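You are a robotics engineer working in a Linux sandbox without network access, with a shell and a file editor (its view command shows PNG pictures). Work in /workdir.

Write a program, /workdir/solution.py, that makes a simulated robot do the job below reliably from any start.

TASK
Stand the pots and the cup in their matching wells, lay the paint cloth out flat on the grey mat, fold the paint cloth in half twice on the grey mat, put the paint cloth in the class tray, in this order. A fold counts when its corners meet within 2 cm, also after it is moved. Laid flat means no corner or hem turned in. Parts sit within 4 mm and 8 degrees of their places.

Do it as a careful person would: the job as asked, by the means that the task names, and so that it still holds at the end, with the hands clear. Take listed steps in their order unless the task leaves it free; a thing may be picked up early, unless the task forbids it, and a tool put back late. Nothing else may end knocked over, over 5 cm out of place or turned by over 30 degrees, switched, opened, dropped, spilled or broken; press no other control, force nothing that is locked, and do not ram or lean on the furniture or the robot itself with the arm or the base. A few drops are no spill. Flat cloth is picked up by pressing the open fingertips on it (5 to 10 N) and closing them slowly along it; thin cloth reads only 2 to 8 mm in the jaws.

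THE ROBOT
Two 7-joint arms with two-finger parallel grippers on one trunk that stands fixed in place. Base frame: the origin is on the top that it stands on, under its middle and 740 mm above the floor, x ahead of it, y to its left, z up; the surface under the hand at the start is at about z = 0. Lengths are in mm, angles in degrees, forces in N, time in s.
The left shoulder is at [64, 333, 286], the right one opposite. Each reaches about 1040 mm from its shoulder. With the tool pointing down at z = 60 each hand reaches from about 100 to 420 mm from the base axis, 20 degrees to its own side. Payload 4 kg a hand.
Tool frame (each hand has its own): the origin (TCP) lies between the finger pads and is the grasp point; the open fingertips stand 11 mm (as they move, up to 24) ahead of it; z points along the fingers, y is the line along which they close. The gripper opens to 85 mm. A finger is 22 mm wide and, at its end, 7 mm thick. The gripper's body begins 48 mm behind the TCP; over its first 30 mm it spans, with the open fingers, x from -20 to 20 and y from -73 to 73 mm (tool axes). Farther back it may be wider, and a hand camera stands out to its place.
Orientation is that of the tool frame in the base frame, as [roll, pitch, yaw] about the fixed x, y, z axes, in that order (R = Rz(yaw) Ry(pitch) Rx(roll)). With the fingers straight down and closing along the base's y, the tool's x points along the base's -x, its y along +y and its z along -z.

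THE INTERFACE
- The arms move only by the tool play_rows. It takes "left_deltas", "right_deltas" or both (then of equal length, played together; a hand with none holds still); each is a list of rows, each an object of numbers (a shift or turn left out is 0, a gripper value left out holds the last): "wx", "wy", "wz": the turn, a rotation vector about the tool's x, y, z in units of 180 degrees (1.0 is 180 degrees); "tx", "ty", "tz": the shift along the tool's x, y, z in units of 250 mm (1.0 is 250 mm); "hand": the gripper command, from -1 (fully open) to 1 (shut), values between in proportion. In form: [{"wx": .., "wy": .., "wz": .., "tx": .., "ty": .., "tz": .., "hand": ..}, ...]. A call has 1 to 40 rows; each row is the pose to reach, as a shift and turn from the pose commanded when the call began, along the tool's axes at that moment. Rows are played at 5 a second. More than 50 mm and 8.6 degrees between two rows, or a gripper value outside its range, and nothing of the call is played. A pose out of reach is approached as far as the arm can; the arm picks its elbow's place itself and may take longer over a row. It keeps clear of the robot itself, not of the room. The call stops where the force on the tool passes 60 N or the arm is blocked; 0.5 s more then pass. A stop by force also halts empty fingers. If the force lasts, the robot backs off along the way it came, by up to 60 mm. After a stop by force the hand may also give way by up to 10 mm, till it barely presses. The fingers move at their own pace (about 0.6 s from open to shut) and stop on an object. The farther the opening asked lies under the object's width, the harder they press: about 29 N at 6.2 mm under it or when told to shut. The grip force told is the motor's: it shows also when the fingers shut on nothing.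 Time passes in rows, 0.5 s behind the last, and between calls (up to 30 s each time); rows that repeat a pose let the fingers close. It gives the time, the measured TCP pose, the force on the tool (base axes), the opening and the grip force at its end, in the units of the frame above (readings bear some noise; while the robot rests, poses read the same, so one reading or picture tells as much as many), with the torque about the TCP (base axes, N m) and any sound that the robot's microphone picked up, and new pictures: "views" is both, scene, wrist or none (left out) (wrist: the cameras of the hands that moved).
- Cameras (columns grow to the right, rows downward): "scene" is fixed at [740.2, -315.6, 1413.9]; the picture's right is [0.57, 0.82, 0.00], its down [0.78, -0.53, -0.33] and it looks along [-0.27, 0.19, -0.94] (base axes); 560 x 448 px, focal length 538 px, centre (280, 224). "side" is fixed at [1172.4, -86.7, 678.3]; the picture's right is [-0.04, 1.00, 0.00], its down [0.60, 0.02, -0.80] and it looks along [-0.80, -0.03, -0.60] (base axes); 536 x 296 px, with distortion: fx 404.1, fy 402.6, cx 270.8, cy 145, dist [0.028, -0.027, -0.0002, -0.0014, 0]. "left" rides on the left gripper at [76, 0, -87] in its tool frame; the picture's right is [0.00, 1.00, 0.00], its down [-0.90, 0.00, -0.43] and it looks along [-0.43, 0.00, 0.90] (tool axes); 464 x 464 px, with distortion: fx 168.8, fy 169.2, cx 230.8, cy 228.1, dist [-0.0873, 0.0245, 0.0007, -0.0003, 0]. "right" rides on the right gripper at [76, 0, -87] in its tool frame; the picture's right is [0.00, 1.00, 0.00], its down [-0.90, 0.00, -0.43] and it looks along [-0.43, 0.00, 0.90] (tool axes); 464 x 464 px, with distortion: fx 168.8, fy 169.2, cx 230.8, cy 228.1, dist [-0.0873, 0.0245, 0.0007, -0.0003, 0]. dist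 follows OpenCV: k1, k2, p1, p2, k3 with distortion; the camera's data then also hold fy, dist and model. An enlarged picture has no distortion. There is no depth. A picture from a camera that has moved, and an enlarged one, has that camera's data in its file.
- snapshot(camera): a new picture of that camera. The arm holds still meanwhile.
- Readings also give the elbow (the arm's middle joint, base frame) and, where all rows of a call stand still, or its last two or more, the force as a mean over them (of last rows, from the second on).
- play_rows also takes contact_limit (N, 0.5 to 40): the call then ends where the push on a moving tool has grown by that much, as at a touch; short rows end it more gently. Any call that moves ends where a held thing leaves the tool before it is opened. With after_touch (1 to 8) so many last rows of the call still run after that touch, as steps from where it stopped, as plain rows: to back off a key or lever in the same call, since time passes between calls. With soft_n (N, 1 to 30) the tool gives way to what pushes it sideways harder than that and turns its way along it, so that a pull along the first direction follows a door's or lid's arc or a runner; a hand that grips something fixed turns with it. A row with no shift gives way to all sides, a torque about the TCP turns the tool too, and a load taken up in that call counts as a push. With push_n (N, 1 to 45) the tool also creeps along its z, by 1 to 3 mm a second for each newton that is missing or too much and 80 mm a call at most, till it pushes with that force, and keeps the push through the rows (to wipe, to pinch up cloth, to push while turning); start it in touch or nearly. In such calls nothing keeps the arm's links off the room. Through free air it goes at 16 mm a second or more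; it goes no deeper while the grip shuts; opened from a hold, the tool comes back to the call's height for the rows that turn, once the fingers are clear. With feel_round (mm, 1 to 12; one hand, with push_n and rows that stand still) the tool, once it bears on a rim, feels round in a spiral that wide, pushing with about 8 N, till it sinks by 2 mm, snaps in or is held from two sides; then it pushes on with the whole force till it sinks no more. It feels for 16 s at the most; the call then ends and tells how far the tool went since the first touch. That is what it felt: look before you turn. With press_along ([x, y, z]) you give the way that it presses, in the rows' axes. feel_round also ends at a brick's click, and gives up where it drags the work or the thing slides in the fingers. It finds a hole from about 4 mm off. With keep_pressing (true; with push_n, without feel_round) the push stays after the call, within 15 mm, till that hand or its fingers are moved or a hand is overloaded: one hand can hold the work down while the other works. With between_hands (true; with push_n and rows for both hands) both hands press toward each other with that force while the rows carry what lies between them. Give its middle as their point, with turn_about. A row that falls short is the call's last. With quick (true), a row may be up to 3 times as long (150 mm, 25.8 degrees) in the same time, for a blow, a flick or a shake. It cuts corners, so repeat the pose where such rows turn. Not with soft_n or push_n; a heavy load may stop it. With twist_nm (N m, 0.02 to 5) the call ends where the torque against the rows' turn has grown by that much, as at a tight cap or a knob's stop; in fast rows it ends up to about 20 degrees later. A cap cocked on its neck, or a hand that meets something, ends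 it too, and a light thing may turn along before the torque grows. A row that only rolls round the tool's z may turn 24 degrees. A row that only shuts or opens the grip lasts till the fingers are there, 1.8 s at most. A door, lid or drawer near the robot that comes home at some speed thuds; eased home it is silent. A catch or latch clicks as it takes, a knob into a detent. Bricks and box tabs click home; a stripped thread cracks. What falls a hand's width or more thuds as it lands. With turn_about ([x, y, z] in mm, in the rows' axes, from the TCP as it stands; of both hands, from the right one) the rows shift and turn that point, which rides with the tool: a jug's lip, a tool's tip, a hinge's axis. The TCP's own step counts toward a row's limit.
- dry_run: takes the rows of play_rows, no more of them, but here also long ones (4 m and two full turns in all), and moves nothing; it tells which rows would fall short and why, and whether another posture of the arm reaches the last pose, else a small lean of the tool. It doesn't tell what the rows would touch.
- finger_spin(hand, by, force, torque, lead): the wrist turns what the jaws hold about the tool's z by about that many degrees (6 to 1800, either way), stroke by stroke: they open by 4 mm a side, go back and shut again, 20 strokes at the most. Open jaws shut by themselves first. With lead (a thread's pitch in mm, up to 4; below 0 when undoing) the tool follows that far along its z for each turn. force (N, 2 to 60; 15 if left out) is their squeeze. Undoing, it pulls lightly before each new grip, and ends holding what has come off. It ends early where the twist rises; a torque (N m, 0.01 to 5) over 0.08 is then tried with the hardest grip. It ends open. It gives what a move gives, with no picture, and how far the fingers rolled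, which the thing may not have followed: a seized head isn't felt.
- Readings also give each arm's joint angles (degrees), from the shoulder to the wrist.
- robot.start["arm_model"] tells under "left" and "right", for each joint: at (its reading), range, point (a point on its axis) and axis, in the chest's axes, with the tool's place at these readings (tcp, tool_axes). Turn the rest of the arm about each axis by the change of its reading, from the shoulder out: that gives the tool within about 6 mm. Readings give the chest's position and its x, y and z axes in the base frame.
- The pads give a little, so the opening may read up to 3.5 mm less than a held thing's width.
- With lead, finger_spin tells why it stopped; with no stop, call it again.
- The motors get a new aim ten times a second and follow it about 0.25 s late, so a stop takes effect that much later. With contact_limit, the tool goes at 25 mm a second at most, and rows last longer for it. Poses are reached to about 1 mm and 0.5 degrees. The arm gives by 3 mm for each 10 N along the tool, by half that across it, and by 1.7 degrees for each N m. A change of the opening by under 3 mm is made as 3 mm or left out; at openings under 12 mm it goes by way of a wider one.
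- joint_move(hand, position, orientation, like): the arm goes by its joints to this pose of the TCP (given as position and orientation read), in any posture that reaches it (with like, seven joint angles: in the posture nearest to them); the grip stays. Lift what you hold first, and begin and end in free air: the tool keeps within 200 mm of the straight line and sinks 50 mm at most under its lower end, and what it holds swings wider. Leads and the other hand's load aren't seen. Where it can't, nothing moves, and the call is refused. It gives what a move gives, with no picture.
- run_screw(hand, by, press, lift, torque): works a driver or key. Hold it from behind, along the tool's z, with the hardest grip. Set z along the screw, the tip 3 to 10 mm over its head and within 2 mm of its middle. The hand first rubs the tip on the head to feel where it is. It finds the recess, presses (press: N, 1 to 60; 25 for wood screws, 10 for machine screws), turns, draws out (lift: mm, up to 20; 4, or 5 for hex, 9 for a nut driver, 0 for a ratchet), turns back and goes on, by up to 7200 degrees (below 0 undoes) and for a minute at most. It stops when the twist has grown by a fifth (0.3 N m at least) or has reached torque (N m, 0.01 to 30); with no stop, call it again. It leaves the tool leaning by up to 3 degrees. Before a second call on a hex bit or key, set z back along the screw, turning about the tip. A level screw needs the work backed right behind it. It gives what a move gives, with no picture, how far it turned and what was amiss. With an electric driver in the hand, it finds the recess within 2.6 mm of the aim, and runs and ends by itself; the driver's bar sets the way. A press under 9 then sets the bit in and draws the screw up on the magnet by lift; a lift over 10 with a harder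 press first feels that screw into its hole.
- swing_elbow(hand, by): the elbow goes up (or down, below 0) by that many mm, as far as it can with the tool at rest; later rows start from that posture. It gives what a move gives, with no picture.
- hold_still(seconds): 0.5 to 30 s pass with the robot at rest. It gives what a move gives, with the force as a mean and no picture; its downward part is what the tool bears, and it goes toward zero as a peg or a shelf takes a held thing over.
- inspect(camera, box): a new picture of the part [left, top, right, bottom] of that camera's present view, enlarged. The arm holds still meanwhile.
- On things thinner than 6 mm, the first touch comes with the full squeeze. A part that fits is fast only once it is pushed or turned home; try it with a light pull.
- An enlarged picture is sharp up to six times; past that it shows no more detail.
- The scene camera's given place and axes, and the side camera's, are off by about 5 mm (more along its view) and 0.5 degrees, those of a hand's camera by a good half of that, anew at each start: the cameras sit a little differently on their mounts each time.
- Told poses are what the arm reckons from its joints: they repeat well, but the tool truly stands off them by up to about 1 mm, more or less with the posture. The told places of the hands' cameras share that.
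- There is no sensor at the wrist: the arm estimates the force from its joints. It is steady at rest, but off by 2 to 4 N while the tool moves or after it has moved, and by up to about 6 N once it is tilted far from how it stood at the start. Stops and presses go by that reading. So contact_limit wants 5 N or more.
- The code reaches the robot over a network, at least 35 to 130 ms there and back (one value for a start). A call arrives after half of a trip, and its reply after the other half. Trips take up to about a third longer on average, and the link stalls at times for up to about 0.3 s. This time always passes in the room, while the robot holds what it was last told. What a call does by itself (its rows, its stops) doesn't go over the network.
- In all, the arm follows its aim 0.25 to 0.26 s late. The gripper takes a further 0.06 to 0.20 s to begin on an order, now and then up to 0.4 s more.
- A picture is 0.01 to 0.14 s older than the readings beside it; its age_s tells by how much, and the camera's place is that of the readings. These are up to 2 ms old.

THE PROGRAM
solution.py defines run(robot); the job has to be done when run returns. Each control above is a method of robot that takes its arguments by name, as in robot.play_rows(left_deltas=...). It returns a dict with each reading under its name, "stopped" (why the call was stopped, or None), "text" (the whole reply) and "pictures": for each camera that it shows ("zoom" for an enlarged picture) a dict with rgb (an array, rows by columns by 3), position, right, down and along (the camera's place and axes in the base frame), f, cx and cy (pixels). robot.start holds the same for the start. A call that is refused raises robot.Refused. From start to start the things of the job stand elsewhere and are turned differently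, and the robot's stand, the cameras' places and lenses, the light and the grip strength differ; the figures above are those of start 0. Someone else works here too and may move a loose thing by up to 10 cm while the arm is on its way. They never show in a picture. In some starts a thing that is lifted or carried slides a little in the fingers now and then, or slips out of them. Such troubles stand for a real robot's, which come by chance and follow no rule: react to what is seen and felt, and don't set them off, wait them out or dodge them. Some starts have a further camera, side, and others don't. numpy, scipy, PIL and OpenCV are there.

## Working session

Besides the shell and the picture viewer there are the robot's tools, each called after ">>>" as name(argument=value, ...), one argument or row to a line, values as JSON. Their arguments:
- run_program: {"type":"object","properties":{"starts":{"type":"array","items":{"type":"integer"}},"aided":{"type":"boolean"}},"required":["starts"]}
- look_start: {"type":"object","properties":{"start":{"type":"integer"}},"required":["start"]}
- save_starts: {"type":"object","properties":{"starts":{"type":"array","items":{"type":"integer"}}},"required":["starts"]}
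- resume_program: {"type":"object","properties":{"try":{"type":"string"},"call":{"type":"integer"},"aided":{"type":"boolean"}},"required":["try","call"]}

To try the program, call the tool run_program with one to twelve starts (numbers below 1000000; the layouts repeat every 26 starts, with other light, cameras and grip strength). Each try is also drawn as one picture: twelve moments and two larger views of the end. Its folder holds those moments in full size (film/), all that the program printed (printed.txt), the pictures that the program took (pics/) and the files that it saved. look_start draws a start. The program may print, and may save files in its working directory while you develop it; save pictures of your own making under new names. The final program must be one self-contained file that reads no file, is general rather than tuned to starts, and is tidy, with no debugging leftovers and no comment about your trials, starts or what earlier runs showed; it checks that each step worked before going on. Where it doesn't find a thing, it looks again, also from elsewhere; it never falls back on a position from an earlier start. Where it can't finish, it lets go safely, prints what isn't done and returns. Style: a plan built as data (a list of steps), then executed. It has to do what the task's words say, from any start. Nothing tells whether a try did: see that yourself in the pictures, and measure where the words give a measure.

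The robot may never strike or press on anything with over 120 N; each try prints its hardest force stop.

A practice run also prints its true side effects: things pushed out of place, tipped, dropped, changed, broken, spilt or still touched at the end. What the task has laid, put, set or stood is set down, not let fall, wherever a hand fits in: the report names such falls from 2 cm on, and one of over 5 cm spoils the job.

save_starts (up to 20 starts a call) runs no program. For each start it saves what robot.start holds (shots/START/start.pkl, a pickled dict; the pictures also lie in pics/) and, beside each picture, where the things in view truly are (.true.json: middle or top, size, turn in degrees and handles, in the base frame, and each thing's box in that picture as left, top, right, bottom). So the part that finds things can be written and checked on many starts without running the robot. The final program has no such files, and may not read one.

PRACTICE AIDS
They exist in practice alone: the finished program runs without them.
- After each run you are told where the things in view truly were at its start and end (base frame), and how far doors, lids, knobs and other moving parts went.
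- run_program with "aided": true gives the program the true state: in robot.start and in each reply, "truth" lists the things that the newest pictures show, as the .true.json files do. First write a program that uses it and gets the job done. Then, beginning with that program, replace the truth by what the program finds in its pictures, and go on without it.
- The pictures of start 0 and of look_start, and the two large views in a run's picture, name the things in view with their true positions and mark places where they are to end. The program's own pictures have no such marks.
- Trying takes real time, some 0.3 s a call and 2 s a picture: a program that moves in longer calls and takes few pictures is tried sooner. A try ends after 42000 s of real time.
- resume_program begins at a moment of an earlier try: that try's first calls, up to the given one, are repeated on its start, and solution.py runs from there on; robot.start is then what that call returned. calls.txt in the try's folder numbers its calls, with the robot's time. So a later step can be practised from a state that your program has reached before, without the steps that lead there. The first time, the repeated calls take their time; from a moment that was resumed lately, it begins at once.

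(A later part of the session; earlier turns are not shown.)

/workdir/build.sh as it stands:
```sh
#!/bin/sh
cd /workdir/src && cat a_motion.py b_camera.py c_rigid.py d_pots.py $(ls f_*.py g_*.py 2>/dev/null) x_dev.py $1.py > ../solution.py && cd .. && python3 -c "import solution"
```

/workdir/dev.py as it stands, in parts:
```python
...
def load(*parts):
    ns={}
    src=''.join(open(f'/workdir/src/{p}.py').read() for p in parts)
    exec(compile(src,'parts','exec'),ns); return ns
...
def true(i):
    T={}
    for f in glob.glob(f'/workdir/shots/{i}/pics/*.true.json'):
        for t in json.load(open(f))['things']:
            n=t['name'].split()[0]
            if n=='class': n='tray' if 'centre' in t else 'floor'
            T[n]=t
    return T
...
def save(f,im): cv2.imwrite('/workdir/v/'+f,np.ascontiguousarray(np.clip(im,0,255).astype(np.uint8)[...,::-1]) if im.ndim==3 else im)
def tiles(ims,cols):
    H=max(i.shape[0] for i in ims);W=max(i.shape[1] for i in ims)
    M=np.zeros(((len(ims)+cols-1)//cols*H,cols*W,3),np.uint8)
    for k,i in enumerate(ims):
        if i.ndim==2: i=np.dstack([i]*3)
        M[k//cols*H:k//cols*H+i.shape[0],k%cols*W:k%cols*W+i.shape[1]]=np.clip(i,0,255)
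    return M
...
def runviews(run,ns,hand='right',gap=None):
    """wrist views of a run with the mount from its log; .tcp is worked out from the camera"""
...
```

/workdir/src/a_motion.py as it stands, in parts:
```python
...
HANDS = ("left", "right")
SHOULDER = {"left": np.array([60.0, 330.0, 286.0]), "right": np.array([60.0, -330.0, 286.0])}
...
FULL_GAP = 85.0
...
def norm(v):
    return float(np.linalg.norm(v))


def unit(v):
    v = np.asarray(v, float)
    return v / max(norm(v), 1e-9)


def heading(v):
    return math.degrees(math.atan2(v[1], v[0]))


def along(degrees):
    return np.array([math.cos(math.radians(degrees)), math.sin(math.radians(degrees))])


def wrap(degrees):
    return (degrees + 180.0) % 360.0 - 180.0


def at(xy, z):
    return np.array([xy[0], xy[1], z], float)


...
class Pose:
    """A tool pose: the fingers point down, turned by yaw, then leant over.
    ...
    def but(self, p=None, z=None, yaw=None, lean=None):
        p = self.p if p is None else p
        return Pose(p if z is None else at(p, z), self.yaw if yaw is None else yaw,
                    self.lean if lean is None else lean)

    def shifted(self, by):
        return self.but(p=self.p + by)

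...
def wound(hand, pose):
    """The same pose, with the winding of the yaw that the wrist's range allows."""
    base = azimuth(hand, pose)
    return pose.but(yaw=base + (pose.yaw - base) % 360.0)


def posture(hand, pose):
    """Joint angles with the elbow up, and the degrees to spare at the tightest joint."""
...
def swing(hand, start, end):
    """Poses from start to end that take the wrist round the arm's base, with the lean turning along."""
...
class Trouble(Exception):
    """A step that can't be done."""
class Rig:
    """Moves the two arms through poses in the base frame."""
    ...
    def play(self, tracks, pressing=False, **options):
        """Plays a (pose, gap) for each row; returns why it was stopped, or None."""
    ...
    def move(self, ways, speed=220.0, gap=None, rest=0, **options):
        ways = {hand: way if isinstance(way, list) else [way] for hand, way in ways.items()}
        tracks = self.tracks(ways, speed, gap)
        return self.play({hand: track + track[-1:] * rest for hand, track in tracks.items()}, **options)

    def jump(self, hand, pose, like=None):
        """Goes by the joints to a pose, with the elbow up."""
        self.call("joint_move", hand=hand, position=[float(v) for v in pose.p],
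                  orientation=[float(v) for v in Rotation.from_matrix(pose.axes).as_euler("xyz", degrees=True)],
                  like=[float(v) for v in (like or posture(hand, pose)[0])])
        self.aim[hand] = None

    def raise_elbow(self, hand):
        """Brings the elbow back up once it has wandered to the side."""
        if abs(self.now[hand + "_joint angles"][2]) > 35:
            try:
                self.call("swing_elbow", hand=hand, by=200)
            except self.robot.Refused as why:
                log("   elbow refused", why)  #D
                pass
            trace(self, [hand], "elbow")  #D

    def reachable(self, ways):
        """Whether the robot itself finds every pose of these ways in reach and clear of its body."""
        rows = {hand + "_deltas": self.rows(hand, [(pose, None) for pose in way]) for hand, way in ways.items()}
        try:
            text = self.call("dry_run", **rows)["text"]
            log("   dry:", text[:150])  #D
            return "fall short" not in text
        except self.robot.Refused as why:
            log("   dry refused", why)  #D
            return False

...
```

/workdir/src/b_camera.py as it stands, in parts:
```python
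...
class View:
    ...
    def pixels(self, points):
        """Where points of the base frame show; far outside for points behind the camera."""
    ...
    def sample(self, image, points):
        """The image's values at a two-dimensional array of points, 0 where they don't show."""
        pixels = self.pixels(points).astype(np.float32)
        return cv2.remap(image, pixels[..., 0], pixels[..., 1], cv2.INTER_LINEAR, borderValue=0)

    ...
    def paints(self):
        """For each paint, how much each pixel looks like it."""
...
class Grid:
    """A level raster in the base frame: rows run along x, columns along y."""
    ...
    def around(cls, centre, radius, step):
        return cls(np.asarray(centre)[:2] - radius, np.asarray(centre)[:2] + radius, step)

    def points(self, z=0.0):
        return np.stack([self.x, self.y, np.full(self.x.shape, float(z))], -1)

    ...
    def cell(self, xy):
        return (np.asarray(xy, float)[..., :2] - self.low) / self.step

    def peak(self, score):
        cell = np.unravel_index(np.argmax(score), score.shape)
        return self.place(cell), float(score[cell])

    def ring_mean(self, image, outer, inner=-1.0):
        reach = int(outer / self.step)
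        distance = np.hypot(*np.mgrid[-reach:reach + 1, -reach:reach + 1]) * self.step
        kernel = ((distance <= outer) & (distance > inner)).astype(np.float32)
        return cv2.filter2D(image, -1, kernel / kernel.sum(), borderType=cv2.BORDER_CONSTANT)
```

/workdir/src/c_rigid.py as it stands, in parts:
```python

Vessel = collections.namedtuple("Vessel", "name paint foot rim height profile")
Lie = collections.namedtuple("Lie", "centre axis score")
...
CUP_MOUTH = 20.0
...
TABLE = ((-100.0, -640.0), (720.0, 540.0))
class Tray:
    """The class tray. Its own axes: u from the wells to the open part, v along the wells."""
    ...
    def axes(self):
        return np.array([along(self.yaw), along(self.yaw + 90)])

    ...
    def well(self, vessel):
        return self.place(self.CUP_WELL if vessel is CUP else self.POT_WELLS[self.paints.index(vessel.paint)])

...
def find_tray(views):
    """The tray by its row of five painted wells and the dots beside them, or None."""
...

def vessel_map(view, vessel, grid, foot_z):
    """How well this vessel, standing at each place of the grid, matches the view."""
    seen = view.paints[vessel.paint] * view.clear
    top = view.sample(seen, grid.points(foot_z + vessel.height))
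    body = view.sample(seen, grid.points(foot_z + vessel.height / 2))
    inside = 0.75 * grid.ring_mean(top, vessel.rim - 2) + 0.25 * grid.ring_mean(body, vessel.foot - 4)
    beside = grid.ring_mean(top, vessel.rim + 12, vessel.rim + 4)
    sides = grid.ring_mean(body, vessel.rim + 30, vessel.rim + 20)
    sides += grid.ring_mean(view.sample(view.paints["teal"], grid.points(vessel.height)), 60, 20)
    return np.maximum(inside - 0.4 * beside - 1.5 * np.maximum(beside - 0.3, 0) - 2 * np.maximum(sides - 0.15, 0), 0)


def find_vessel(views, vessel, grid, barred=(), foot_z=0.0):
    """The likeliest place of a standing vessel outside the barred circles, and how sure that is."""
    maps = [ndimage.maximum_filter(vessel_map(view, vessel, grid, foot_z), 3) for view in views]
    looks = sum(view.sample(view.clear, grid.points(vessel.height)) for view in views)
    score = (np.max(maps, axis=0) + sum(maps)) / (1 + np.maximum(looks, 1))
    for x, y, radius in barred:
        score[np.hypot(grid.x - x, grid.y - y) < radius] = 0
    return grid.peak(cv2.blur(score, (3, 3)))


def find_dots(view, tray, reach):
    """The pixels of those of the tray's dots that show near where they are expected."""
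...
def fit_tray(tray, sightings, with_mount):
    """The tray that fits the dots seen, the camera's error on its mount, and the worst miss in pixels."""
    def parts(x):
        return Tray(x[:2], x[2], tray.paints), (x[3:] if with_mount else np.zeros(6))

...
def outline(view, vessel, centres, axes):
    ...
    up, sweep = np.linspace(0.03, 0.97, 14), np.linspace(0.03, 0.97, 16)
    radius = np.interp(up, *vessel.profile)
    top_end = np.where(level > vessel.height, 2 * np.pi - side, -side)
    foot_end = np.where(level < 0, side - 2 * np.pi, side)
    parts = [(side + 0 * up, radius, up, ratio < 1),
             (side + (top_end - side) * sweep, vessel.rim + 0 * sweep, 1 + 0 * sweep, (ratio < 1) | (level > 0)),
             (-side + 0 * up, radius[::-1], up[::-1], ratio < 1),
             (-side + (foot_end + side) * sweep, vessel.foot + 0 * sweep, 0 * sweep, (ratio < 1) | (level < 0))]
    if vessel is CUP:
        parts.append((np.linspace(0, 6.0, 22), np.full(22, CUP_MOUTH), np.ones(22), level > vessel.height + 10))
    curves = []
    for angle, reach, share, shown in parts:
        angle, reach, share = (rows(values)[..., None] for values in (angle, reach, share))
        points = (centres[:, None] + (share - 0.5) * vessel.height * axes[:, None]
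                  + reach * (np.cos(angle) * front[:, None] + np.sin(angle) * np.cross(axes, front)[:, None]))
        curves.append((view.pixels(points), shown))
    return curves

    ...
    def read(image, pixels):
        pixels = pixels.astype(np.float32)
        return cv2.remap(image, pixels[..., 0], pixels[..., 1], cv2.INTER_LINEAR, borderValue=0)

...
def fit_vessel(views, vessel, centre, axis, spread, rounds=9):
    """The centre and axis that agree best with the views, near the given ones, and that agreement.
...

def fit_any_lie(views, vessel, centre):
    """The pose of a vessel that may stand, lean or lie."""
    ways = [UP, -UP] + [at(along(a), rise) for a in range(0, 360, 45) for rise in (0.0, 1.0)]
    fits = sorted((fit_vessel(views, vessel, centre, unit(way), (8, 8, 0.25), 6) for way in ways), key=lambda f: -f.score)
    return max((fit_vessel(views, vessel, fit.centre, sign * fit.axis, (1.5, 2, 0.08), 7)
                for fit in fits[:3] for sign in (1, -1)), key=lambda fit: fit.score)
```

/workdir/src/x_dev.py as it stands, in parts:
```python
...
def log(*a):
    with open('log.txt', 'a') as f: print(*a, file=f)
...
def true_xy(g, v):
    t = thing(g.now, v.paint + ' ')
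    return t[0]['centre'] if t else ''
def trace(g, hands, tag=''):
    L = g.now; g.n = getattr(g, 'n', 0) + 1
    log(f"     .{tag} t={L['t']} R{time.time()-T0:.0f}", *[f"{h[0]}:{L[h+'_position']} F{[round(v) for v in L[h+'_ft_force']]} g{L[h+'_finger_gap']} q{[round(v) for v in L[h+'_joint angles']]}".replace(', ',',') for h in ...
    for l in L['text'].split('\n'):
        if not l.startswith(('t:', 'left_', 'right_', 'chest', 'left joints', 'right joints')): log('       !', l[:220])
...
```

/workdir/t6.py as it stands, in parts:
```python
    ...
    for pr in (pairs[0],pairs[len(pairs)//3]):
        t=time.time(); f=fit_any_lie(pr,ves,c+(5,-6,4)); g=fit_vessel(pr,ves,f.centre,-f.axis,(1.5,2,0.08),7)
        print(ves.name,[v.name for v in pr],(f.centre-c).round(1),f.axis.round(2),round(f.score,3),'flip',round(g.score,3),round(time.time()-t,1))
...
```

View /workdir/v/a.png

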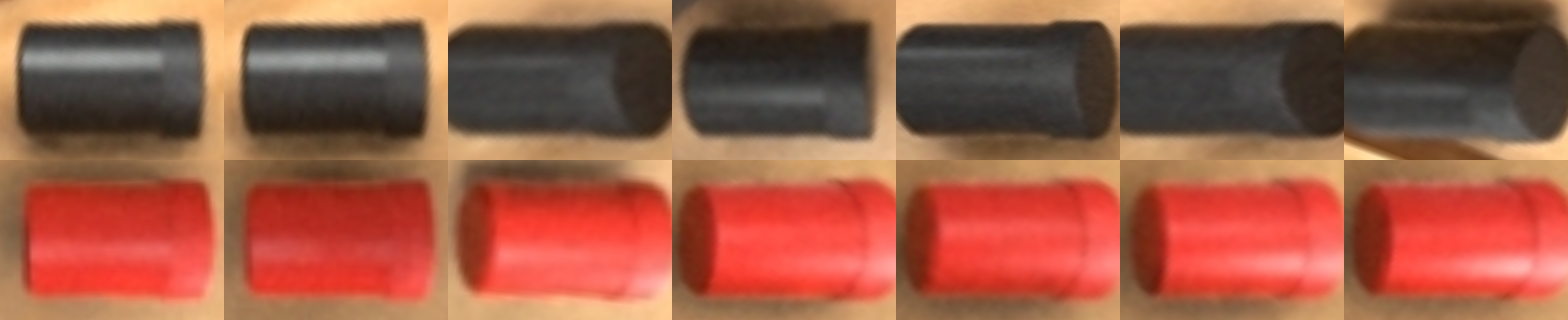

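```bash
cd /workdir && cp src/d_pots.py src/old_d_pots.txt && python3 - <<'EOF'
s=open('src/c_rigid.py').read()
a=s.index("Vessel = "); b=s.index("TABLE = ")
s=s[:a]+'''Vessel = collections.namedtuple("Vessel", "name paint foot rim height profile mouth squeeze")
Lie = collections.namedtuple("Lie", "centre axis score")
POTS = [Vessel(paint + " pot", paint, 13.6, 14.7, 44.0, ((0.79, 0.80), (13.6, 14.7)), 0.0, 6.5)
        for paint in ("black", "blue", "red", "yellow", "white")]
CUP = Vessel("cup", "green", 18.0, 22.3, 60.0, ((0.0, 1.0), (18.0, 22.3)), 20.0, 4.8)
UP = np.array([0.0, 0.0, 1.0])
'''+s[b:]
s=s.replace('''    if vessel is CUP:
        parts.append((np.linspace(0, 6.0, 22), np.full(22, CUP_MOUTH),''','''    if vessel.mouth:
        parts.append((np.linspace(0, 6.0, 22), np.full(22, vessel.mouth),''')
s=s.replace('''def vessel_map(view, vessel, grid, foot_z):''','''def vessel_map(view, vessel, grid):''')
s=s.replace("grid.points(foot_z + vessel.height","grid.points(vessel.height")
s=s.replace("def find_vessel(views, vessel, grid, barred=(), foot_z=0.0):","def find_vessel(views, vessel, grid, barred):").replace("vessel_map(view, vessel, grid, foot_z), 3)","vessel_map(view, vessel, grid), 3)")
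a=s.index("def fit_any_lie(")
s=s[:a]+'''def lid_step(views, lie):
    """How much more a pot's outline steps out at the end its axis points to than at the other."""
    places = np.concatenate([first + np.arange(5.0) for first in (-19.5, -8.0, 4.0, 15.5)])
    shifts, radii = np.meshgrid(places, np.arange(10.5, 17.5, 0.2))
    steps = []
    for view, sign in itertools.product(views, (-1, 1)):
        toward = view.position - lie.centre
        front = toward - (toward @ lie.axis) * lie.axis
        if norm(front) > 45:
            out = unit(sign * np.cross(lie.axis, unit(front)) + unit(front) * 14.0 / norm(front))
            shade = view.sample(view.shade, lie.centre + shifts[..., None] * lie.axis + radii[..., None] * out)
            edges = np.linalg.norm(np.gradient(shade, axis=0), axis=2).reshape(len(radii), 4, -1).mean(axis=2)
            found = radii[np.argmax(edges, axis=0), 0]
            steps += [found[3] - found[2], found[1] - found[0]]
    return float(np.sum([step for step in steps if abs(step) < 2]))


def fit_any_lie(views, vessel, near):
    """The pose of a vessel that may stand, lean or lie, from close views from several sides."""
    grid = Grid.around(near, 70, 2.0)

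    def blob(z):
        seen = [view.sample(view.paints[vessel.paint] * view.clear, grid.points(z)) for view in views]
        place, score = grid.peak(sum(grid.ring_mean(s, vessel.rim + 3) - grid.ring_mean(s, 50, 38) for s in seen))
        return score, at(place, z)

    centre = max(map(blob, range(16, 90, 6)), key=lambda found: found[0])[1]
    ways = [UP, -UP] + [unit(at(along(a), rise)) for a in range(0, 360, 45) for rise in (0.0, 1.0)]
    starts = [(centre, way) for way in ways] + [(centre - vessel.height / 3 * UP, UP)]
    fits = sorted((fit_vessel(views, vessel, *start, (8, 8, 0.25), 6) for start in starts), key=lambda fit: -fit.score)
    best = max((fit_vessel(views, vessel, fit.centre, sign * fit.axis, (1.5, 2, 0.08), 7)
                for fit in fits[:3] for sign in (1, -1)), key=lambda fit: fit.score)
    if not vessel.mouth and lid_step(views, best) < (0 if abs(best.axis[2]) < 0.9 else -1.5 * best.axis[2]):
        best = fit_vessel(views, vessel, best.centre, -best.axis, (1, 1, 0.05), 6)
    return best
'''
open('src/c_rigid.py','w').write(s)
EOF
sed -i 's/f=fit_any_lie(pr,ves,c+(5,-6,4))/f=fit_any_lie(pr,ves,c+(15,-16,4)); print("  step",lid_step(pr,f))/; s/    print(\[(v.name,v.position.*//' t6.py && python3 t6.py
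cat > src/d_pots.py <<'EOF'

CAMERA_ON_TOOL = np.array([76.0, 0.0, -87.0])
PARK = {"left": Pose((430, 400, 330), 130), "right": Pose((460, -470, 330), 110)}
ROBOT_POSTS = np.array([(0, 0, 48, 50), (52, -11, 15, 105), (52, 11, 15, 105), (25, 0, 28, 105), (-10, 0, 28, 200),
                        (-50, 0, 32, 400), (-100, 0, 50, 900), (60, -330, 58, 340), (60, 330, 58, 340)], float)
SURVEY_LOOKS = [[((400, -330), 90), ((290, -130), 130)],
                [((520, -150), 90), ((360, -430), 60), ((230, -30), 170)],
                [((560, -400), 120), ((400, 50), 120), ((300, -200), 200)]]
TILTS = (0, -4, 4, *range(-56, -7, 8), *range(8, 57, 8))


def other(hand):
    return HANDS[hand == "left"]


def look_pose(hand, target, height, yaw):
    """The pose in which the hand's camera stands straight over a place."""
    pose = Pose((0, 0, 0), yaw)
    return wound(hand, pose.but(p=at(target, height) - pose.axes @ CAMERA_ON_TOOL))


def tool_pose(hand, point, yaw, tilt, depth):
    """The pose with a point this far ahead of the TCP, tilted about the line along which the jaws close."""
    pose = Pose((0, 0, 0), yaw, tilt * along(yaw))
    return wound(hand, pose.but(p=point - depth * pose.axes[:, 2]))


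@functools.lru_cache
def hand_balls(gap):
    """Balls (x, y, z, radius in the tool frame) that cover the open hand and the wrist."""
    balls = [(0, 0, -68, 21), (76, 0, -87, 25), (40, 0, -100, 25), (0, 0, -112, 38), (0, 0, -145, 46),
             (0, 0, -190, 50), (60, 0, -170, 35), (0, 0, -250, 50), (0, 0, -310, 60)]
    for side in (-1, 1):
        balls += [(x, side * (gap / 2 + 3.5), z, 4) for x in (-8, 0, 8) for z in (20, 12)]
        balls += [(0, side * (gap / 2 + 6), -2, 12), (0, side * (gap / 2 + 16), -32, 18)]
        balls += [(0, side * y, -68, 21) for y in (25, 48)]
    return np.array(balls, float)


def clearance(pose, gap, posts):
    """The least room between the hand and upright posts (x, y, radius, top)."""
    balls = hand_balls(gap)
    centres = pose.p + balls[:, :3] @ pose.axes.T
    beside = np.hypot(centres[:, :1] - posts[:, 0], centres[:, 1:2] - posts[:, 1]) - posts[:, 2]
    above = centres[:, 2:] - posts[:, 3]
    distance = np.where((beside > 0) | (above > 0), np.hypot(np.maximum(beside, 0), np.maximum(above, 0)),
                        np.maximum(beside, above))
    return float((distance - balls[:, 3:]).min(initial=1000.0))


def cloth_posts(views):
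    """Upright posts that fill the heap of cloth."""
    grid = Grid(*TABLE, 4.0)
    seen = [view.sample(view.clear, grid.points()) for view in views]
    tops = np.zeros(grid.x.shape)
    for z in (5, 20, 35):
        cloth = [view.sample(np.maximum(view.paints["beige"], view.paints["red"]), grid.points(z)) for view in views]
        likely = np.min([1 - shown * (1 - share) for shown, share in zip(seen, cloth)], axis=0) * np.max(seen, axis=0)
        labels, _ = ndimage.label(ndimage.binary_opening(cv2.blur(likely, (3, 3)) > 0.4, np.ones((3, 3))))
        tops[labels == 1 + np.argmax(np.bincount(labels.ravel(), minlength=2)[1:])] = z + 10
    tops = np.maximum(tops, np.minimum(80, 8 * ndimage.distance_transform_edt(tops > 0)))
    keep = (tops > 0) & (np.indices(tops.shape) % 2 == 0).all(axis=0)
    return np.column_stack([grid.x[keep], grid.y[keep], np.full(keep.sum(), 7.0), tops[keep]])


class Hold:
    """How a vessel sits in a hand: at which of its heights, how far ahead of the TCP, and at what tilt."""

    def __init__(self, hand, vessel, lie, yaw, tilt, slope, depth):
        self.hand, self.vessel, self.tilt, self.slope, self.depth = hand, vessel, tilt, slope, depth
        self.level = vessel.height / 2 if slope else vessel.height - 14
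        self.hang = math.hypot(vessel.height / 2, vessel.rim) if slope else self.level
        self.width = 2 * float(np.interp((self.level + 11) / vessel.height, *vessel.profile))
        self.open = round(2 * vessel.rim + 16)
        self.point = lie.centre + (self.level - vessel.height / 2) * lie.axis
        self.grasp = tool_pose(hand, self.point, yaw, tilt, depth)

    def pose(self, point, yaw, slope):
        """The hand's pose that has the held point there, with the vessel at that slope."""
        return tool_pose(self.hand, point, yaw, self.tilt - self.slope + slope, self.depth)


Goal = collections.namedtuple("Goal", "point yaw slope in_well")


class PotWork:
    """Stands the pots and the cup in their wells."""

    def __init__(self, rig):
        self.rig = rig
        self.tray = None
        self.lies = {}
        self.stood = set()
        self.upset = set()
        self.ruled_out = collections.defaultdict(list)
        self.cloth = np.zeros((0, 4))

    def way_to(self, hand, pose):
        """A way for the hand that stays above everything on the table."""
        here = self.rig.pose(hand)
        if norm((pose.p - here.p)[:2]) < 15 and abs(pose.yaw - here.yaw) < 15:
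            return [pose]
        lifted = here.but(z=max(here.p[2], 115))
        return [lifted] + swing(hand, lifted, pose.but(z=max(pose.p[2], 115))) + [pose]

    def look(self, hand, pose, gap=None):
        self.rig.move({hand: self.way_to(hand, pose)}, gap=gap, rest=1, views="wrist")
        return self.rig.view(hand)

    def park(self, hand):
        if norm(self.rig.pose(hand).p - PARK[hand].p) > 30:
            self.rig.move({hand: self.way_to(hand, PARK[hand])})

    def barred(self, vessel):
        """Circles in which the vessel isn't looked for from afar."""
        wells = [(*self.tray.well(v), 36) for v in POTS + [CUP] if v is vessel or vessel not in self.upset]
        return wells + [post[:3] for post in ROBOT_POSTS] + self.ruled_out[vessel]

    def survey(self, looks):
        """Looks over the table from above and notes where the vessels and the cloth are."""
        rig, views = self.rig, []
        for target, yaw in looks:
            here = {hand: rig.pose(hand) for hand in HANDS}
            goal = {"right": look_pose("right", target, 400, yaw), "left": PARK["left"]}
            rig.move({hand: [here[hand].but(z=max(here[hand].p[2], 150)), goal[hand]] for hand in HANDS},
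                     gap=FULL_GAP, rest=1, views="wrist")
            views.append(rig.view("right"))
        self.cloth = cloth_posts(views)
        self.tray = self.tray or find_tray(views)
        for vessel in (set(POTS + [CUP]) - self.stood) if self.tray else ():
            place, sure = find_vessel(views, vessel, Grid(*TABLE, 3.0), self.barred(vessel))
            log("survey", vessel.name, place, round(sure, 2), true_xy(rig, vessel))  #D
            if sure > 0.35:
                self.lies[vessel] = Lie(at(place, vessel.height / 2), UP, 0.0)

    def look_at_tray(self, yaw, height=205.0):
        view = self.look("right", look_pose("right", self.tray.dots()[2], height, yaw))
        dots = find_dots(view, self.tray, 10)
        if len(dots) < 3:
            self.tray = find_tray([view]) or self.tray
            dots = find_dots(view, self.tray, 10)
        return view, dots

    def find_wells(self):
        """Finds the tray; its marks, seen closely from several sides, also tell how the camera sits."""
        for looks in SURVEY_LOOKS:
            self.survey(looks)
            sightings = []
            for yaw, height in ((90, 260), (90, 190), (175, 190), (260, 200)) if self.tray else ():
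                view, dots = self.look_at_tray(yaw, height)
                if len(dots) >= 3:
                    sightings.append((view, dots))
                    self.tray = fit_tray(self.tray, sightings[-1:], False)[0]
            if len(sightings) >= 2:
                tray, mount, miss = fit_tray(self.tray, sightings, True)
                log("tray", tray.centre.round(2), round(tray.yaw, 2), tray.paints, mount.round(2), miss)  #D
                if miss < 2:
                    self.tray, self.rig.mount["right"] = tray, mount
                    return
            self.tray = None
        raise Trouble("the tray's wells weren't found")

    def check_tray(self):
        """Looks where the tray is now, and returns that view."""
        yaw = self.tray.yaw + (90 if self.rig.pose("right").yaw < 180 else 270)
        for height in (205, 380, 205):
            view, dots = self.look_at_tray(yaw, height)
            if len(dots) >= 3 and height < 300:
                tray = fit_tray(self.tray, [(view, dots)], False)[0]
                log("  tray check", len(dots), (tray.dots() - self.tray.dots())[[0, 4], :2].round(1).tolist())  #D
                if np.abs(tray.dots() - self.tray.dots()).max() > 0.8:
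                    self.tray = tray
                break
        return view

    def tray_stays(self):
        """Whether the marks that show past the held vessel are still where they were."""
        view = self.rig.view("right")
        misses = [norm(pixel - view.pixels(self.tray.dots()[k])) for k, pixel in find_dots(view, self.tray, 10).items()]
        log("  dots", np.round(misses, 2))  #D
        return bool(misses) and np.median(misses) < 2.5

    def posts(self, but):
        """The table, the tray and the other vessels."""
        posts = [(300, 0, 2000, 0), (*self.tray.place(Tray.BAY), 135, Tray.FLOOR)]
        posts += [(*self.tray.place((u, v)), 15, Tray.TOP) for u in (-106, -90, -74) for v in np.linspace(-109, 109, 15)]
        walls = [(117, v) for v in range(-120, 121, 6)] + [(u, v) for u in range(-60, 120, 6) for v in (-120, 120)]
        posts += [(*self.tray.place(uv), 4, Tray.TOP) for uv in walls]
        for vessel, lie in self.lies.items():
            radius = vessel.rim + 1 + norm(lie.axis[:2]) * vessel.height / 3
            posts += [(*lie.centre[:2], radius, lie.centre[2] + vessel.height / 2)] * (vessel is not but)
        posts += [(*self.tray.well(v), v.rim + 1, v.height + Tray.FLOOR) for v in self.stood - {but}]
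        return np.array(posts, float)

    def holds(self, hand, vessel, lie):
        """The ways to grip the vessel that leave room for the hand, each with its cost."""
        slope = math.degrees(math.acos(np.clip(lie.axis[2], -1, 1)))
        turns = [(heading(lie.axis), slope), (heading(lie.axis) + 180, -slope)]
        if abs(lie.axis[2]) > 0.98:
            turns = [(yaw, end) for yaw in range(0, 360, 10) for end in ((0,) if slope < 90 else (180, -180))]
        posts, here, found = self.posts(vessel), self.rig.pose(hand), []
        for (yaw, slope), tilt, depth in itertools.product(turns, TILTS, (13, 17, 21, 24)[:4 if len(turns) == 2 else 3]):
            hold = Hold(hand, vessel, lie, yaw, tilt, slope, depth)
            spare = posture(hand, hold.grasp)[1]
            if spare < 2 or depth == 17 and not slope:
                continue
            room, own, soft = (clearance(hold.grasp, hold.open, near) for near in (posts, ROBOT_POSTS, self.cloth))
            if room > 1.5 and own > -14:
                found.append((2.0 * max(14 - room, 0) * (not slope) + 1.5 * max(20 - own, 0) + 3.0 * max(8 - soft, 0)
                              + 0.5 * abs(tilt) + 0.08 * max(18 - spare, 0) ** 2 + 2.0 * (depth - 13)
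                              + 0.03 * abs(hold.grasp.yaw - here.yaw), hold))
        return sorted(found, key=lambda option: option[0])

    def best_goal(self, hold, wells=True):
        """Where to take a held vessel, with the cost: its well, else upright on the mat, else lying there."""
        vessel, posts, options = hold.vessel, self.posts(hold.vessel), []
        if wells and hold.hand == "right" and not hold.slope:
            point = at(self.tray.well(vessel), Tray.FLOOR + hold.level)
            options += [(0, Goal(point, self.tray.yaw + turn, 0, True)) for turn in (90, 270)]
        for spot in (self.tray.place((u, v)) for v in (310, 390) for u in (-60, -150, 30)):
            if all(norm(lie.centre[:2] - spot) > 90 for v, lie in self.lies.items() if v is not vessel):
                bearing = heading(spot - SHOULDER[hold.hand][:2])
                options += [(100, Goal(at(spot, hold.level), bearing + turn, 0, False)) for turn in range(30, 331, 30)]
                options += [(200, Goal(at(spot, vessel.rim), bearing + turn, math.copysign(90, hold.slope), False))
                            for turn in (90, 270) if hold.slope]
        ranked = sorted(((cost + 0.05 * abs(hold.pose(*goal[:3]).yaw - hold.grasp.yaw), goal) for cost, goal in options
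                         if abs(hold.tilt - hold.slope + goal.slope) < 73), key=lambda option: option[0])
        for cost, goal in ranked:
            poses = [hold.pose(goal.point, goal.yaw, slope) for slope in (goal.slope, hold.slope)]
            if (min(posture(hold.hand, pose)[1] for pose in poses) > (6 if goal.in_well else 14)
                    and clearance(poses[0], round(hold.width + 10), posts) > 1):
                return cost, goal
        return math.inf, None

    def carry_way(self, hold, start, goal):
        """The way of a held vessel to over its goal, just clear of what stands between."""
        hand, options = hold.hand, []
        posts = np.vstack([self.posts(hold.vessel), self.cloth])
        over = hold.pose(goal.point, goal.yaw, hold.slope)
        round_the_heap = hold.pose(at(self.tray.place((-80, 160)), 0), goal.yaw, hold.slope)
        for stops in ([start, over], [start, round_the_heap, over])[:1 + goal.in_well]:
            way = [start] + [pose for a, b in zip(stops, stops[1:]) for pose in swing(hand, a, b)]
            poses = [a.toward(b, share) for a, b in zip(way, way[1:]) for share in np.linspace(0, 1, 6)]
            line = np.array([pose.p + hold.depth * pose.axes[:, 2] for pose in poses])[:, :2]
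            gaps = np.linalg.norm(line[:, None] - posts[:, :2], axis=2) - posts[:, 2] - hold.vessel.rim
            close = gaps.min(axis=0) < np.clip(np.minimum(gaps[0], gaps[-1]) - 4, 2, 20)
            z = posts[close, 3].max() + 10 + hold.hang - hold.depth * start.axes[2, 2]
            z = max(z, hold.grasp.p[2] + 12)
            while z < 200 and min(clearance(pose.but(z=z), round(hold.width), posts) for pose in poses[::2]) < 7:
                z += 10
            options.append((z + 0.15 * np.linalg.norm(np.diff(line, axis=0), axis=1).sum(), [p.but(z=z) for p in way]))
        way = min(options, key=lambda option: option[0])[1]
        if goal.slope != hold.slope:
            high = at(goal.point, hold.hang + 10)
            way += [hold.pose(high, goal.yaw, slope) for slope in np.linspace(hold.slope, goal.slope, 5)]
        return way

    def plan(self, hand, vessel, lie):
        """A hold and a goal for which the robot finds the whole way in reach, or None."""
        holds, refused = self.holds(hand, vessel, lie), []
        while holds and len(refused) < 12:
            options = []
            for cost, hold in holds:
                if options and cost > min(option[0] for option in options):
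                    break
                more, goal = self.best_goal(hold)
                options.append((cost + more, hold, goal))
            _, hold, goal = min(options, key=lambda option: option[0])
            if goal is None:
                break
            log("  try", hand, round(hold.grasp.yaw), hold.tilt, round(hold.slope), hold.depth, goal, round(_, 1))  #D
            way = self.way_to(hand, hold.grasp.shifted(50 * UP)) + [hold.grasp]
            if self.rig.reachable({hand: way + self.carry_way(hold, hold.grasp, goal) + [hold.pose(*goal[:3])]}):
                return hold, goal
            refused.append(hold)
            if len(refused) != 2 or not self.rig.reset_elbow(hand, PARK[hand] if hand == "left" else REST):
                holds = [(cost, h) for cost, h in holds
                         if abs(h.grasp.yaw - hold.grasp.yaw) > 25 or abs(h.tilt - hold.tilt) > 10]
        return None

    def sight(self, hold, lie):
        """Hovers over a standing vessel and tells where the hand's camera sees it, or None."""
        vessel = hold.vessel
        view = self.look(hold.hand, hold.grasp.but(z=vessel.height + 50), hold.open)
        place, sure = find_vessel([view], vessel, Grid.around(lie.centre, 170, 2.0), self.barred(vessel))
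        seen = fit_vessel([view], vessel, at(place, vessel.height / 2), UP, (5, 0, 0))
        log("  sight", vessel.name, round(sure, 2), seen.centre.round(1), round(seen.score, 2), true_xy(self.rig, vessel))  #D
        return seen if sure > 0.4 and seen.score > (0.75 if norm(seen.centre - lie.centre) < 30 else 0.5) else None

    def examine(self, vessel, near):
        """Looks at a vessel closely from three sides; returns how it lies, or None."""
        hand, views = "right", []
        posts, target = np.vstack([self.posts(vessel), self.cloth, ROBOT_POSTS]), at(near, 25)
        poses = [tool_pose(hand, target, yaw, tilt, depth) for yaw in range(0, 360, 20)
                 for tilt in range(-40, 41, 10) for depth in (85, 130)]
        poses = [pose for pose in poses if posture(hand, pose)[1] > 10 and clearance(pose, FULL_GAP, posts) > 20]
        for _ in range(9):
            def merit(pose):
                camera = pose.p + pose.axes @ CAMERA_ON_TOOL - target
                apart = min((norm(unit(camera) - unit(view.position - target)) for view in views), default=0.0)
                return (min(apart, 0.7) + 0.5 * min(unit(camera)[2], 0.85) - norm(camera) / 400
                        - norm(pose.lean) / 300 - abs(pose.yaw - self.rig.pose(hand).yaw) / 1200)

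            if len(views) == 3 or not poses:
                break
            pose = max(poses, key=merit)
            poses = [p for p in poses if abs(p.yaw - pose.yaw) > 25 or norm(p.lean - pose.lean) > 15]
            if self.rig.reachable({hand: self.way_to(hand, pose)}):
                views.append(self.look(hand, pose, FULL_GAP))
        lie = fit_any_lie(views, vessel, near) if len(views) > 1 else None
        log("  examine", vessel.name, len(views), lie, true_xy(self.rig, vessel))  #D
        return lie if lie and lie.score > 0.72 else None

    def lower(self, hand, pose):
        """Goes down to a pose or to the first touch; returns how high above the pose that was."""
        for _ in range(4):
            before = self.rig.now[hand + "_ft_force"][2]
            stopped = self.rig.move({hand: pose}, speed=25, contact_limit=8)
            if not stopped or self.rig.now[hand + "_ft_force"][2] > min(before + 3, 4):
                break
        return self.rig.pose(hand).p[2] - pose.p[2]

    def grip(self, hold):
        """Closes the hand on the vessel; tells whether it holds it."""
        rig, hand = self.rig, hold.hand
        rig.move({hand: self.way_to(hand, hold.grasp.shifted(32 * UP))}, gap=hold.open)
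        if self.lower(hand, hold.grasp) < 4:
            rig.move({hand: hold.grasp}, gap=hold.width - hold.vessel.squeeze, rest=1)
            if self.holding(hold) and rig.gap(hand) < 2 * hold.vessel.rim + 3:
                return True
        self.let_go(hold)
        return False

    def holding(self, hold):
        return self.rig.gap(hold.hand) > hold.width - hold.vessel.squeeze + 1.8

    def let_go(self, hold):
        here = self.rig.pose(hold.hand)
        gap = 2 * hold.vessel.rim + 10
        self.rig.play({hold.hand: [(here, gap)] * 2 + [(here.shifted(k * 15 * UP), gap) for k in (1, 2, 4)]})

    def insert(self, hold, goal):
        """Lowers the held vessel into its well; tells whether it went in."""
        rig, hand = self.rig, hold.hand
        if not self.tray_stays():
            self.check_tray()
            goal = goal._replace(point=at(self.tray.well(hold.vessel), goal.point[2]),
                                 yaw=goal.yaw + wrap(2 * (self.tray.yaw + 90 - goal.yaw)) / 2)
            rig.move({hand: self.way_to(hand, hold.pose(*goal[:3]).shifted(60 * UP))})
        floor = hold.pose(*goal[:3]).shifted(-2 * UP)
        height = self.lower(hand, floor)
        log("  insert height", round(height, 2))  #D
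        if 12 < height < 32 and self.holding(hold):
            down = [float(v) for v in rig.pose(hand).axes.T @ -UP]
            rig.move({hand: rig.pose(hand)}, rest=1, push_n=10, feel_round=4, press_along=down)
            return rig.pose(hand).p[2] - floor.p[2] < max(12, height - 10)
        return height <= 12

    def move_vessel(self, hold, goal):
        """Takes the vessel to its goal; returns the place at which it was set down, or None."""
        rig, hand = self.rig, hold.hand
        if not self.grip(hold):
            return hold.point
        while goal:
            rig.move({hand: self.carry_way(hold, rig.pose(hand), goal)}, speed=170, rest=1, views="wrist")
            log("  over goal", goal.point.round(1), true_xy(rig, hold.vessel))  #D
            if not self.holding(hold):
                break
            if not goal.in_well:
                self.lower(hand, hold.pose(*goal[:3]).shifted(-4 * UP))
            elif not self.insert(hold, goal) and self.holding(hold):
                log("  insert failed")  #D
                rig.move({hand: rig.pose(hand).shifted(20 * UP)})
                goal = self.best_goal(hold, wells=False)[1]
                continue
            held = self.holding(hold)
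            self.let_go(hold)
            return goal.point if held else None
        log("  DROPPED")  #D
        self.let_go(hold)
        return None

    def is_seated(self, vessel, view):
        """Whether the view shows the vessel upright in its well."""
        shown = vessel._replace(height=vessel.height + Tray.FLOOR - Tray.TOP, foot=vessel.foot + 1.2)
        centre = at(self.tray.well(vessel), Tray.TOP + shown.height / 2)
        lie = fit_vessel([view], shown, centre, UP, (3, 0, 0))
        log("  seated?", vessel.name, (lie.centre - centre)[:2].round(1), round(lie.score, 2), true_xy(self.rig, vessel))  #D
        return lie.score > 0.7 and norm(lie.centre - centre) < 4

    def locate(self, vessel, searches):
        """Searches for a vessel whose place isn't known; at last it may be at its own well."""
        self.survey(SURVEY_LOOKS[searches % len(SURVEY_LOOKS)])
        if vessel in self.upset and (vessel not in self.lies or searches % 2):
            self.lies[vessel] = Lie(at(self.tray.well(vessel), vessel.height / 2), UP, 0.0)

    def stand(self, vessel):
        searches = 0
        for _ in range(24):
            if vessel not in self.lies:
                self.locate(vessel, searches)
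                searches += 1
                continue
            lie = noted = self.lies.pop(vessel)
            if vessel in self.upset:
                if norm(noted.centre[:2] - self.tray.centre) < 200 and self.is_seated(vessel, self.check_tray()):
                    self.stood.add(vessel)
                    return
                lie = self.examine(vessel, noted.centre)
                if lie is None:
                    self.ruled_out[vessel].append((*noted.centre[:2], 25))
                    continue
            plan = self.plan("right", vessel, lie)
            if plan is None:
                self.park("right")
                plan = self.plan("left", vessel, lie)
            if plan is None:
                self.ruled_out[vessel].append((*lie.centre[:2], 25))
                continue
            hold, goal = plan
            if vessel not in self.upset:
                lie = self.sight(hold, noted)
                if lie is None or norm(lie.centre - noted.centre) > 15:
                    self.lies[vessel] = lie or noted
                    self.upset |= {vessel} if lie is None else set()
                    self.park("left")
                    continue
                hold = Hold(hold.hand, vessel, lie, hold.grasp.yaw, hold.tilt, 0, hold.depth)
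            place = self.move_vessel(hold, goal)
            self.park("left")
            self.ruled_out[vessel].clear()
            self.upset.add(vessel)
            if place is not None:
                self.lies[vessel] = Lie(at(place, vessel.height / 2), UP, 0.0)
        raise Trouble("the %s isn't in its well" % vessel.name)
EOF
python3 - <<'EOF'
s=open('/workdir/src/a_motion.py').read()
a=s.index("    def raise_elbow("); b=s.index("    def reachable(")
s=s[:a]+'''    def reset_elbow(self, hand, pose):
        """If the elbow has wandered to the side, goes to a pose in free air with it up again."""
        if abs(self.now[hand + "_joint angles"][2]) < 22:
            return False
        here = self.pose(hand)
        self.move({hand: here.but(z=max(here.p[2], 220))})
        try:
            self.jump(hand, pose)
        except self.robot.Refused as why:
            log("   jump refused", why)  #D
            return False
        trace(self, [hand], "elbow")  #D
        return True

'''+s[b:]
open('/workdir/src/a_motion.py','w').write(s)
s=open('/workdir/src/d_pots.py').read()
s=s.replace('''ROBOT_POSTS = np''','''REST = Pose((420, -250, 250), 180)
ROBOT_POSTS = np''',1)
open('/workdir/src/d_pots.py','w').write(s)
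EOF
cat > src/e4.py <<'EOF'
def run(robot):
    g = Rig(robot); W = PotWork(g)
    W.find_wells()
    for v in [CUP] + POTS:
        try: W.stand(v)
        except Trouble as e:
            print('trouble', e)
    log('POTS DONE', len(W.stood))
EOF
./build.sh e4
cat > t5.py <<'EOF'
from dev import *
import time
ns=load('a_motion','b_camera','c_rigid','d_pots'); globals().update(ns); ns['log']=lambda *a:None
class R:
    def pose(s,h): return Pose((400,-300,120),90) if h=='right' else PARK['left']
    def reachable(s,w): return True
def show(p,W):
    if p is None: return 'NONE'
    h,g=p; way=W.carry_way(h,h.grasp,g)
    return f'{h.grasp.yaw:.0f} {h.tilt} d{h.depth} c{clearance(h.grasp,46,W.cloth):.0f} z{way[0].p[2]:.0f} n{len(way)}'+('' if g.in_well else f' -> {g.point.round()} {g.yaw:.0f} {g.slope}')
ims=[]
for i in (4,15,25,11,22):
    T=true(i); W=PotWork(R()); W.tray=Tray(T['tray']['centre'][:2],0,[p.paint for p in POTS])
    V=runviews(f'007_start{i}',ns)[:2]; W.cloth=cloth_posts(V)
    G=Grid.around(T['paint']['centre'],220,1.); im=V[1].sample(V[1].rgb,G.points(10)).astype(np.uint8)
    for x,y,r,t in W.cloth: cv2.circle(im,tuple(G.cell((x,y))[::-1].astype(int).tolist()),1,(0,0,int(t*3)),-1)
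    ims.append(im)
    W.lies={v:Lie(np.array(T[v.paint]['centre']),UP,0) for v in POTS+[CUP]}
    o=f'{i}'; t0=time.time()
    for v in [CUP]+POTS:
        lie=W.lies.pop(v); o+=f' | {v.paint[:3]} '+show(W.plan('right',v,lie),W); W.stood.add(v)
    print(o,round(time.time()-t0,1))
W.stood=set(); W.lies={}
for c in ((480,-420,20),(300,-200,14),(71,-102,14),(150,-230,14),(540,-355-3,20)):
    for h in range(0,360,60):
        t0=time.time(); print(c,h,show(W.plan('right',POTS[0],Lie(np.array(c,float),at(along(h),0),1)),W),round(time.time()-t0,1))
save('a.png',tiles(ims,3))
EOF
python3 t5.py
```

```text
  step 1.399999999999995
black pot ['099', '195'] [-2.2 -0.  -0.3] [-0.75 -0.66  0.03] 1.216 flip 1.147 1.1
  step 3.399999999999988
black pot ['171', '199'] [-0.6 -1.  -0.9] [-0.76 -0.64  0.03] 1.453 flip 1.382 1.1
  step 3.999999999999986
red pot ['132', '151'] [-0.4 -0.4 -2.3] [-0.9  -0.39  0.17] 1.11 flip 1.082 1.1
  step 6.199999999999978
red pot ['139', '155'] [ 0.1 -0.4 -0.6] [-0.9  -0.43 -0.08] 1.148 flip 1.121 1.1
  step 3.399999999999988
cup ['022', '029'] [ 1.2 -0.8 -1.4] [-0.05  0.01  1.  ] 1.039 flip 0.931 1.4
  step 0.0
cup ['029', '058'] [ 2.  20.2 -7.6] [ 0.23  0.5  -0.84] 1.37 flip 1.106 1.5
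4 | gre 90 0 d13 c212 z89 n4 | bla 270 -32 d13 c119 z102 n5 | blu 90 4 d13 c69 z73 n4 | red 60 0 d13 c105 z73 n3 | yel 230 -24 d13 c10 z103 n3 | whi 90 0 d13 c85 z73 n2 3.8
15 | gre 90 0 d13 c53 z89 n4 | bla 90 0 d13 c190 z73 n3 | blu 90 16 d13 c30 z72 n5 | red 100 8 d13 c156 z73 n6 | yel 110 8 d13 c197 z73 n7 | whi 140 -32 d13 c4 z123 n3 3.5
25 | gre 90 0 d13 c126 z89 n6 | bla 80 8 d13 c61 z73 n4 | blu 260 -32 d13 c123 z71 n6 | red 90 0 d13 c241 z73 n3 | yel 110 0 d13 c199 z73 n7 | whi 240 -40 d13 c141 z70 n4 3.7
11 | gre 90 0 d13 c228 z89 n4 | bla 90 4 d13 c107 z73 n6 | blu 180 -8 d13 c201 z83 n7 | red 90 0 d13 c129 z73 n3 | yel 110 0 d13 c191 z73 n7 | whi 270 -24 d13 c105 z72 n4 3.8
22 | gre 90 0 d13 c169 z89 n4 | bla 90 0 d13 c257 z73 n4 | blu 230 -32 d13 c302 z96 n7 | red 90 0 d13 c98 z73 n4 | yel 210 -48 d13 c111 z94 n3 | whi 60 16 d13 c101 z72 n3 3.5
(480, -420, 20) 0 180 -24 d17 c153 z72 n8 -> [475. -72.  22.] 122 0 0.4
(480, -420, 20) 60 240 -24 d17 c130 z72 n9 -> [ 475. -152.   22.] 293 0 0.6
(480, -420, 20) 120 300 -24 d17 c98 z72 n9 -> [475. -72.  22.] 302 0 0.5
(480, -420, 20) 180 -0 -24 d17 c41 z72 n9 -> [385. -72.  22.] 98 0 0.3
(480, -420, 20) 240 60 -24 d17 c98 z72 n10 -> [385. -72.  22.] 98 0 0.6
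(480, -420, 20) 300 120 -24 d17 c126 z72 n9 -> [475. -72.  22.] 122 0 0.5
(300, -200, 14) 0 180 -24 d17 c150 z52 n8 -> [475. -72.  22.] 122 0 0.5
(300, -200, 14) 60 240 -24 d17 c181 z52 n8 -> [ 475. -152.   22.] 293 0 0.5
(300, -200, 14) 120 300 -24 d17 c176 z52 n7 -> [475. -72.  22.] 302 0 0.5
(300, -200, 14) 180 180 -8 d13 c148 z49 n3 -> [295. -72.  15.] 138 90.0 0.2
(300, -200, 14) 240 60 8 d13 c151 z49 n3 -> [ 475. -152.   15.] 113 -90.0 0.2
(300, -200, 14) 300 120 -24 d17 c104 z52 n7 -> [475. -72.  22.] 122 0 0.5
(71, -102, 14) 0 180 -40 d17 c270 z49 n9 -> [475. -72.  22.] 152 0 0.3
(71, -102, 14) 60 240 -24 d17 c315 z52 n9 -> [ 475. -152.   22.] 293 0 0.2
(71, -102, 14) 120 120 8 d13 c286 z49 n5 -> [ 385. -152.   15.] 119 90.0 0.1
(71, -102, 14) 180 360 -48 d17 c322 z48 n11 -> [385. -72.  22.] 338 0 0.2
(71, -102, 14) 240 240 -8 d13 c306 z49 n5 -> [ 475. -152.   15.] 293 90.0 0.1
(71, -102, 14) 300 120 8 d13 c286 z49 n5 -> [ 385. -152.   15.] 119 -90.0 0.1
(150, -230, 14) 0 180 -40 d17 c128 z49 n7 -> [475. -72.  22.] 152 0 0.1
(150, -230, 14) 60 240 -40 d17 c171 z49 n7 -> [475. -72.  22.] 272 0 0.1
(150, -230, 14) 120 300 -40 d17 c191 z49 n9 -> [475. -72.  22.] 302 0 0.1
(150, -230, 14) 180 180 -40 d17 c128 z49 n3 -> [295. -72.  15.] 138 90.0 0.1
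(150, -230, 14) 240 240 -32 d17 c171 z51 n3 -> [ 475. -152.   15.] 293 90.0 0.1
(150, -230, 14) 300 300 -40 d17 c191 z49 n4 -> [ 385. -152.   15.] 299 90.0 0.0
(540, -358, 20) 0 180 -24 d17 c216 z72 n8 -> [475. -72.  22.] 122 0 0.2
(540, -358, 20) 60 NONE 0.1
(540, -358, 20) 120 NONE 0.1
(540, -358, 20) 180 -0 -24 d17 c111 z72 n9 -> [385. -72.  22.] 98 0 0.2
(540, -358, 20) 240 NONE 0.1
(540, -358, 20) 300 NONE 0.1
```

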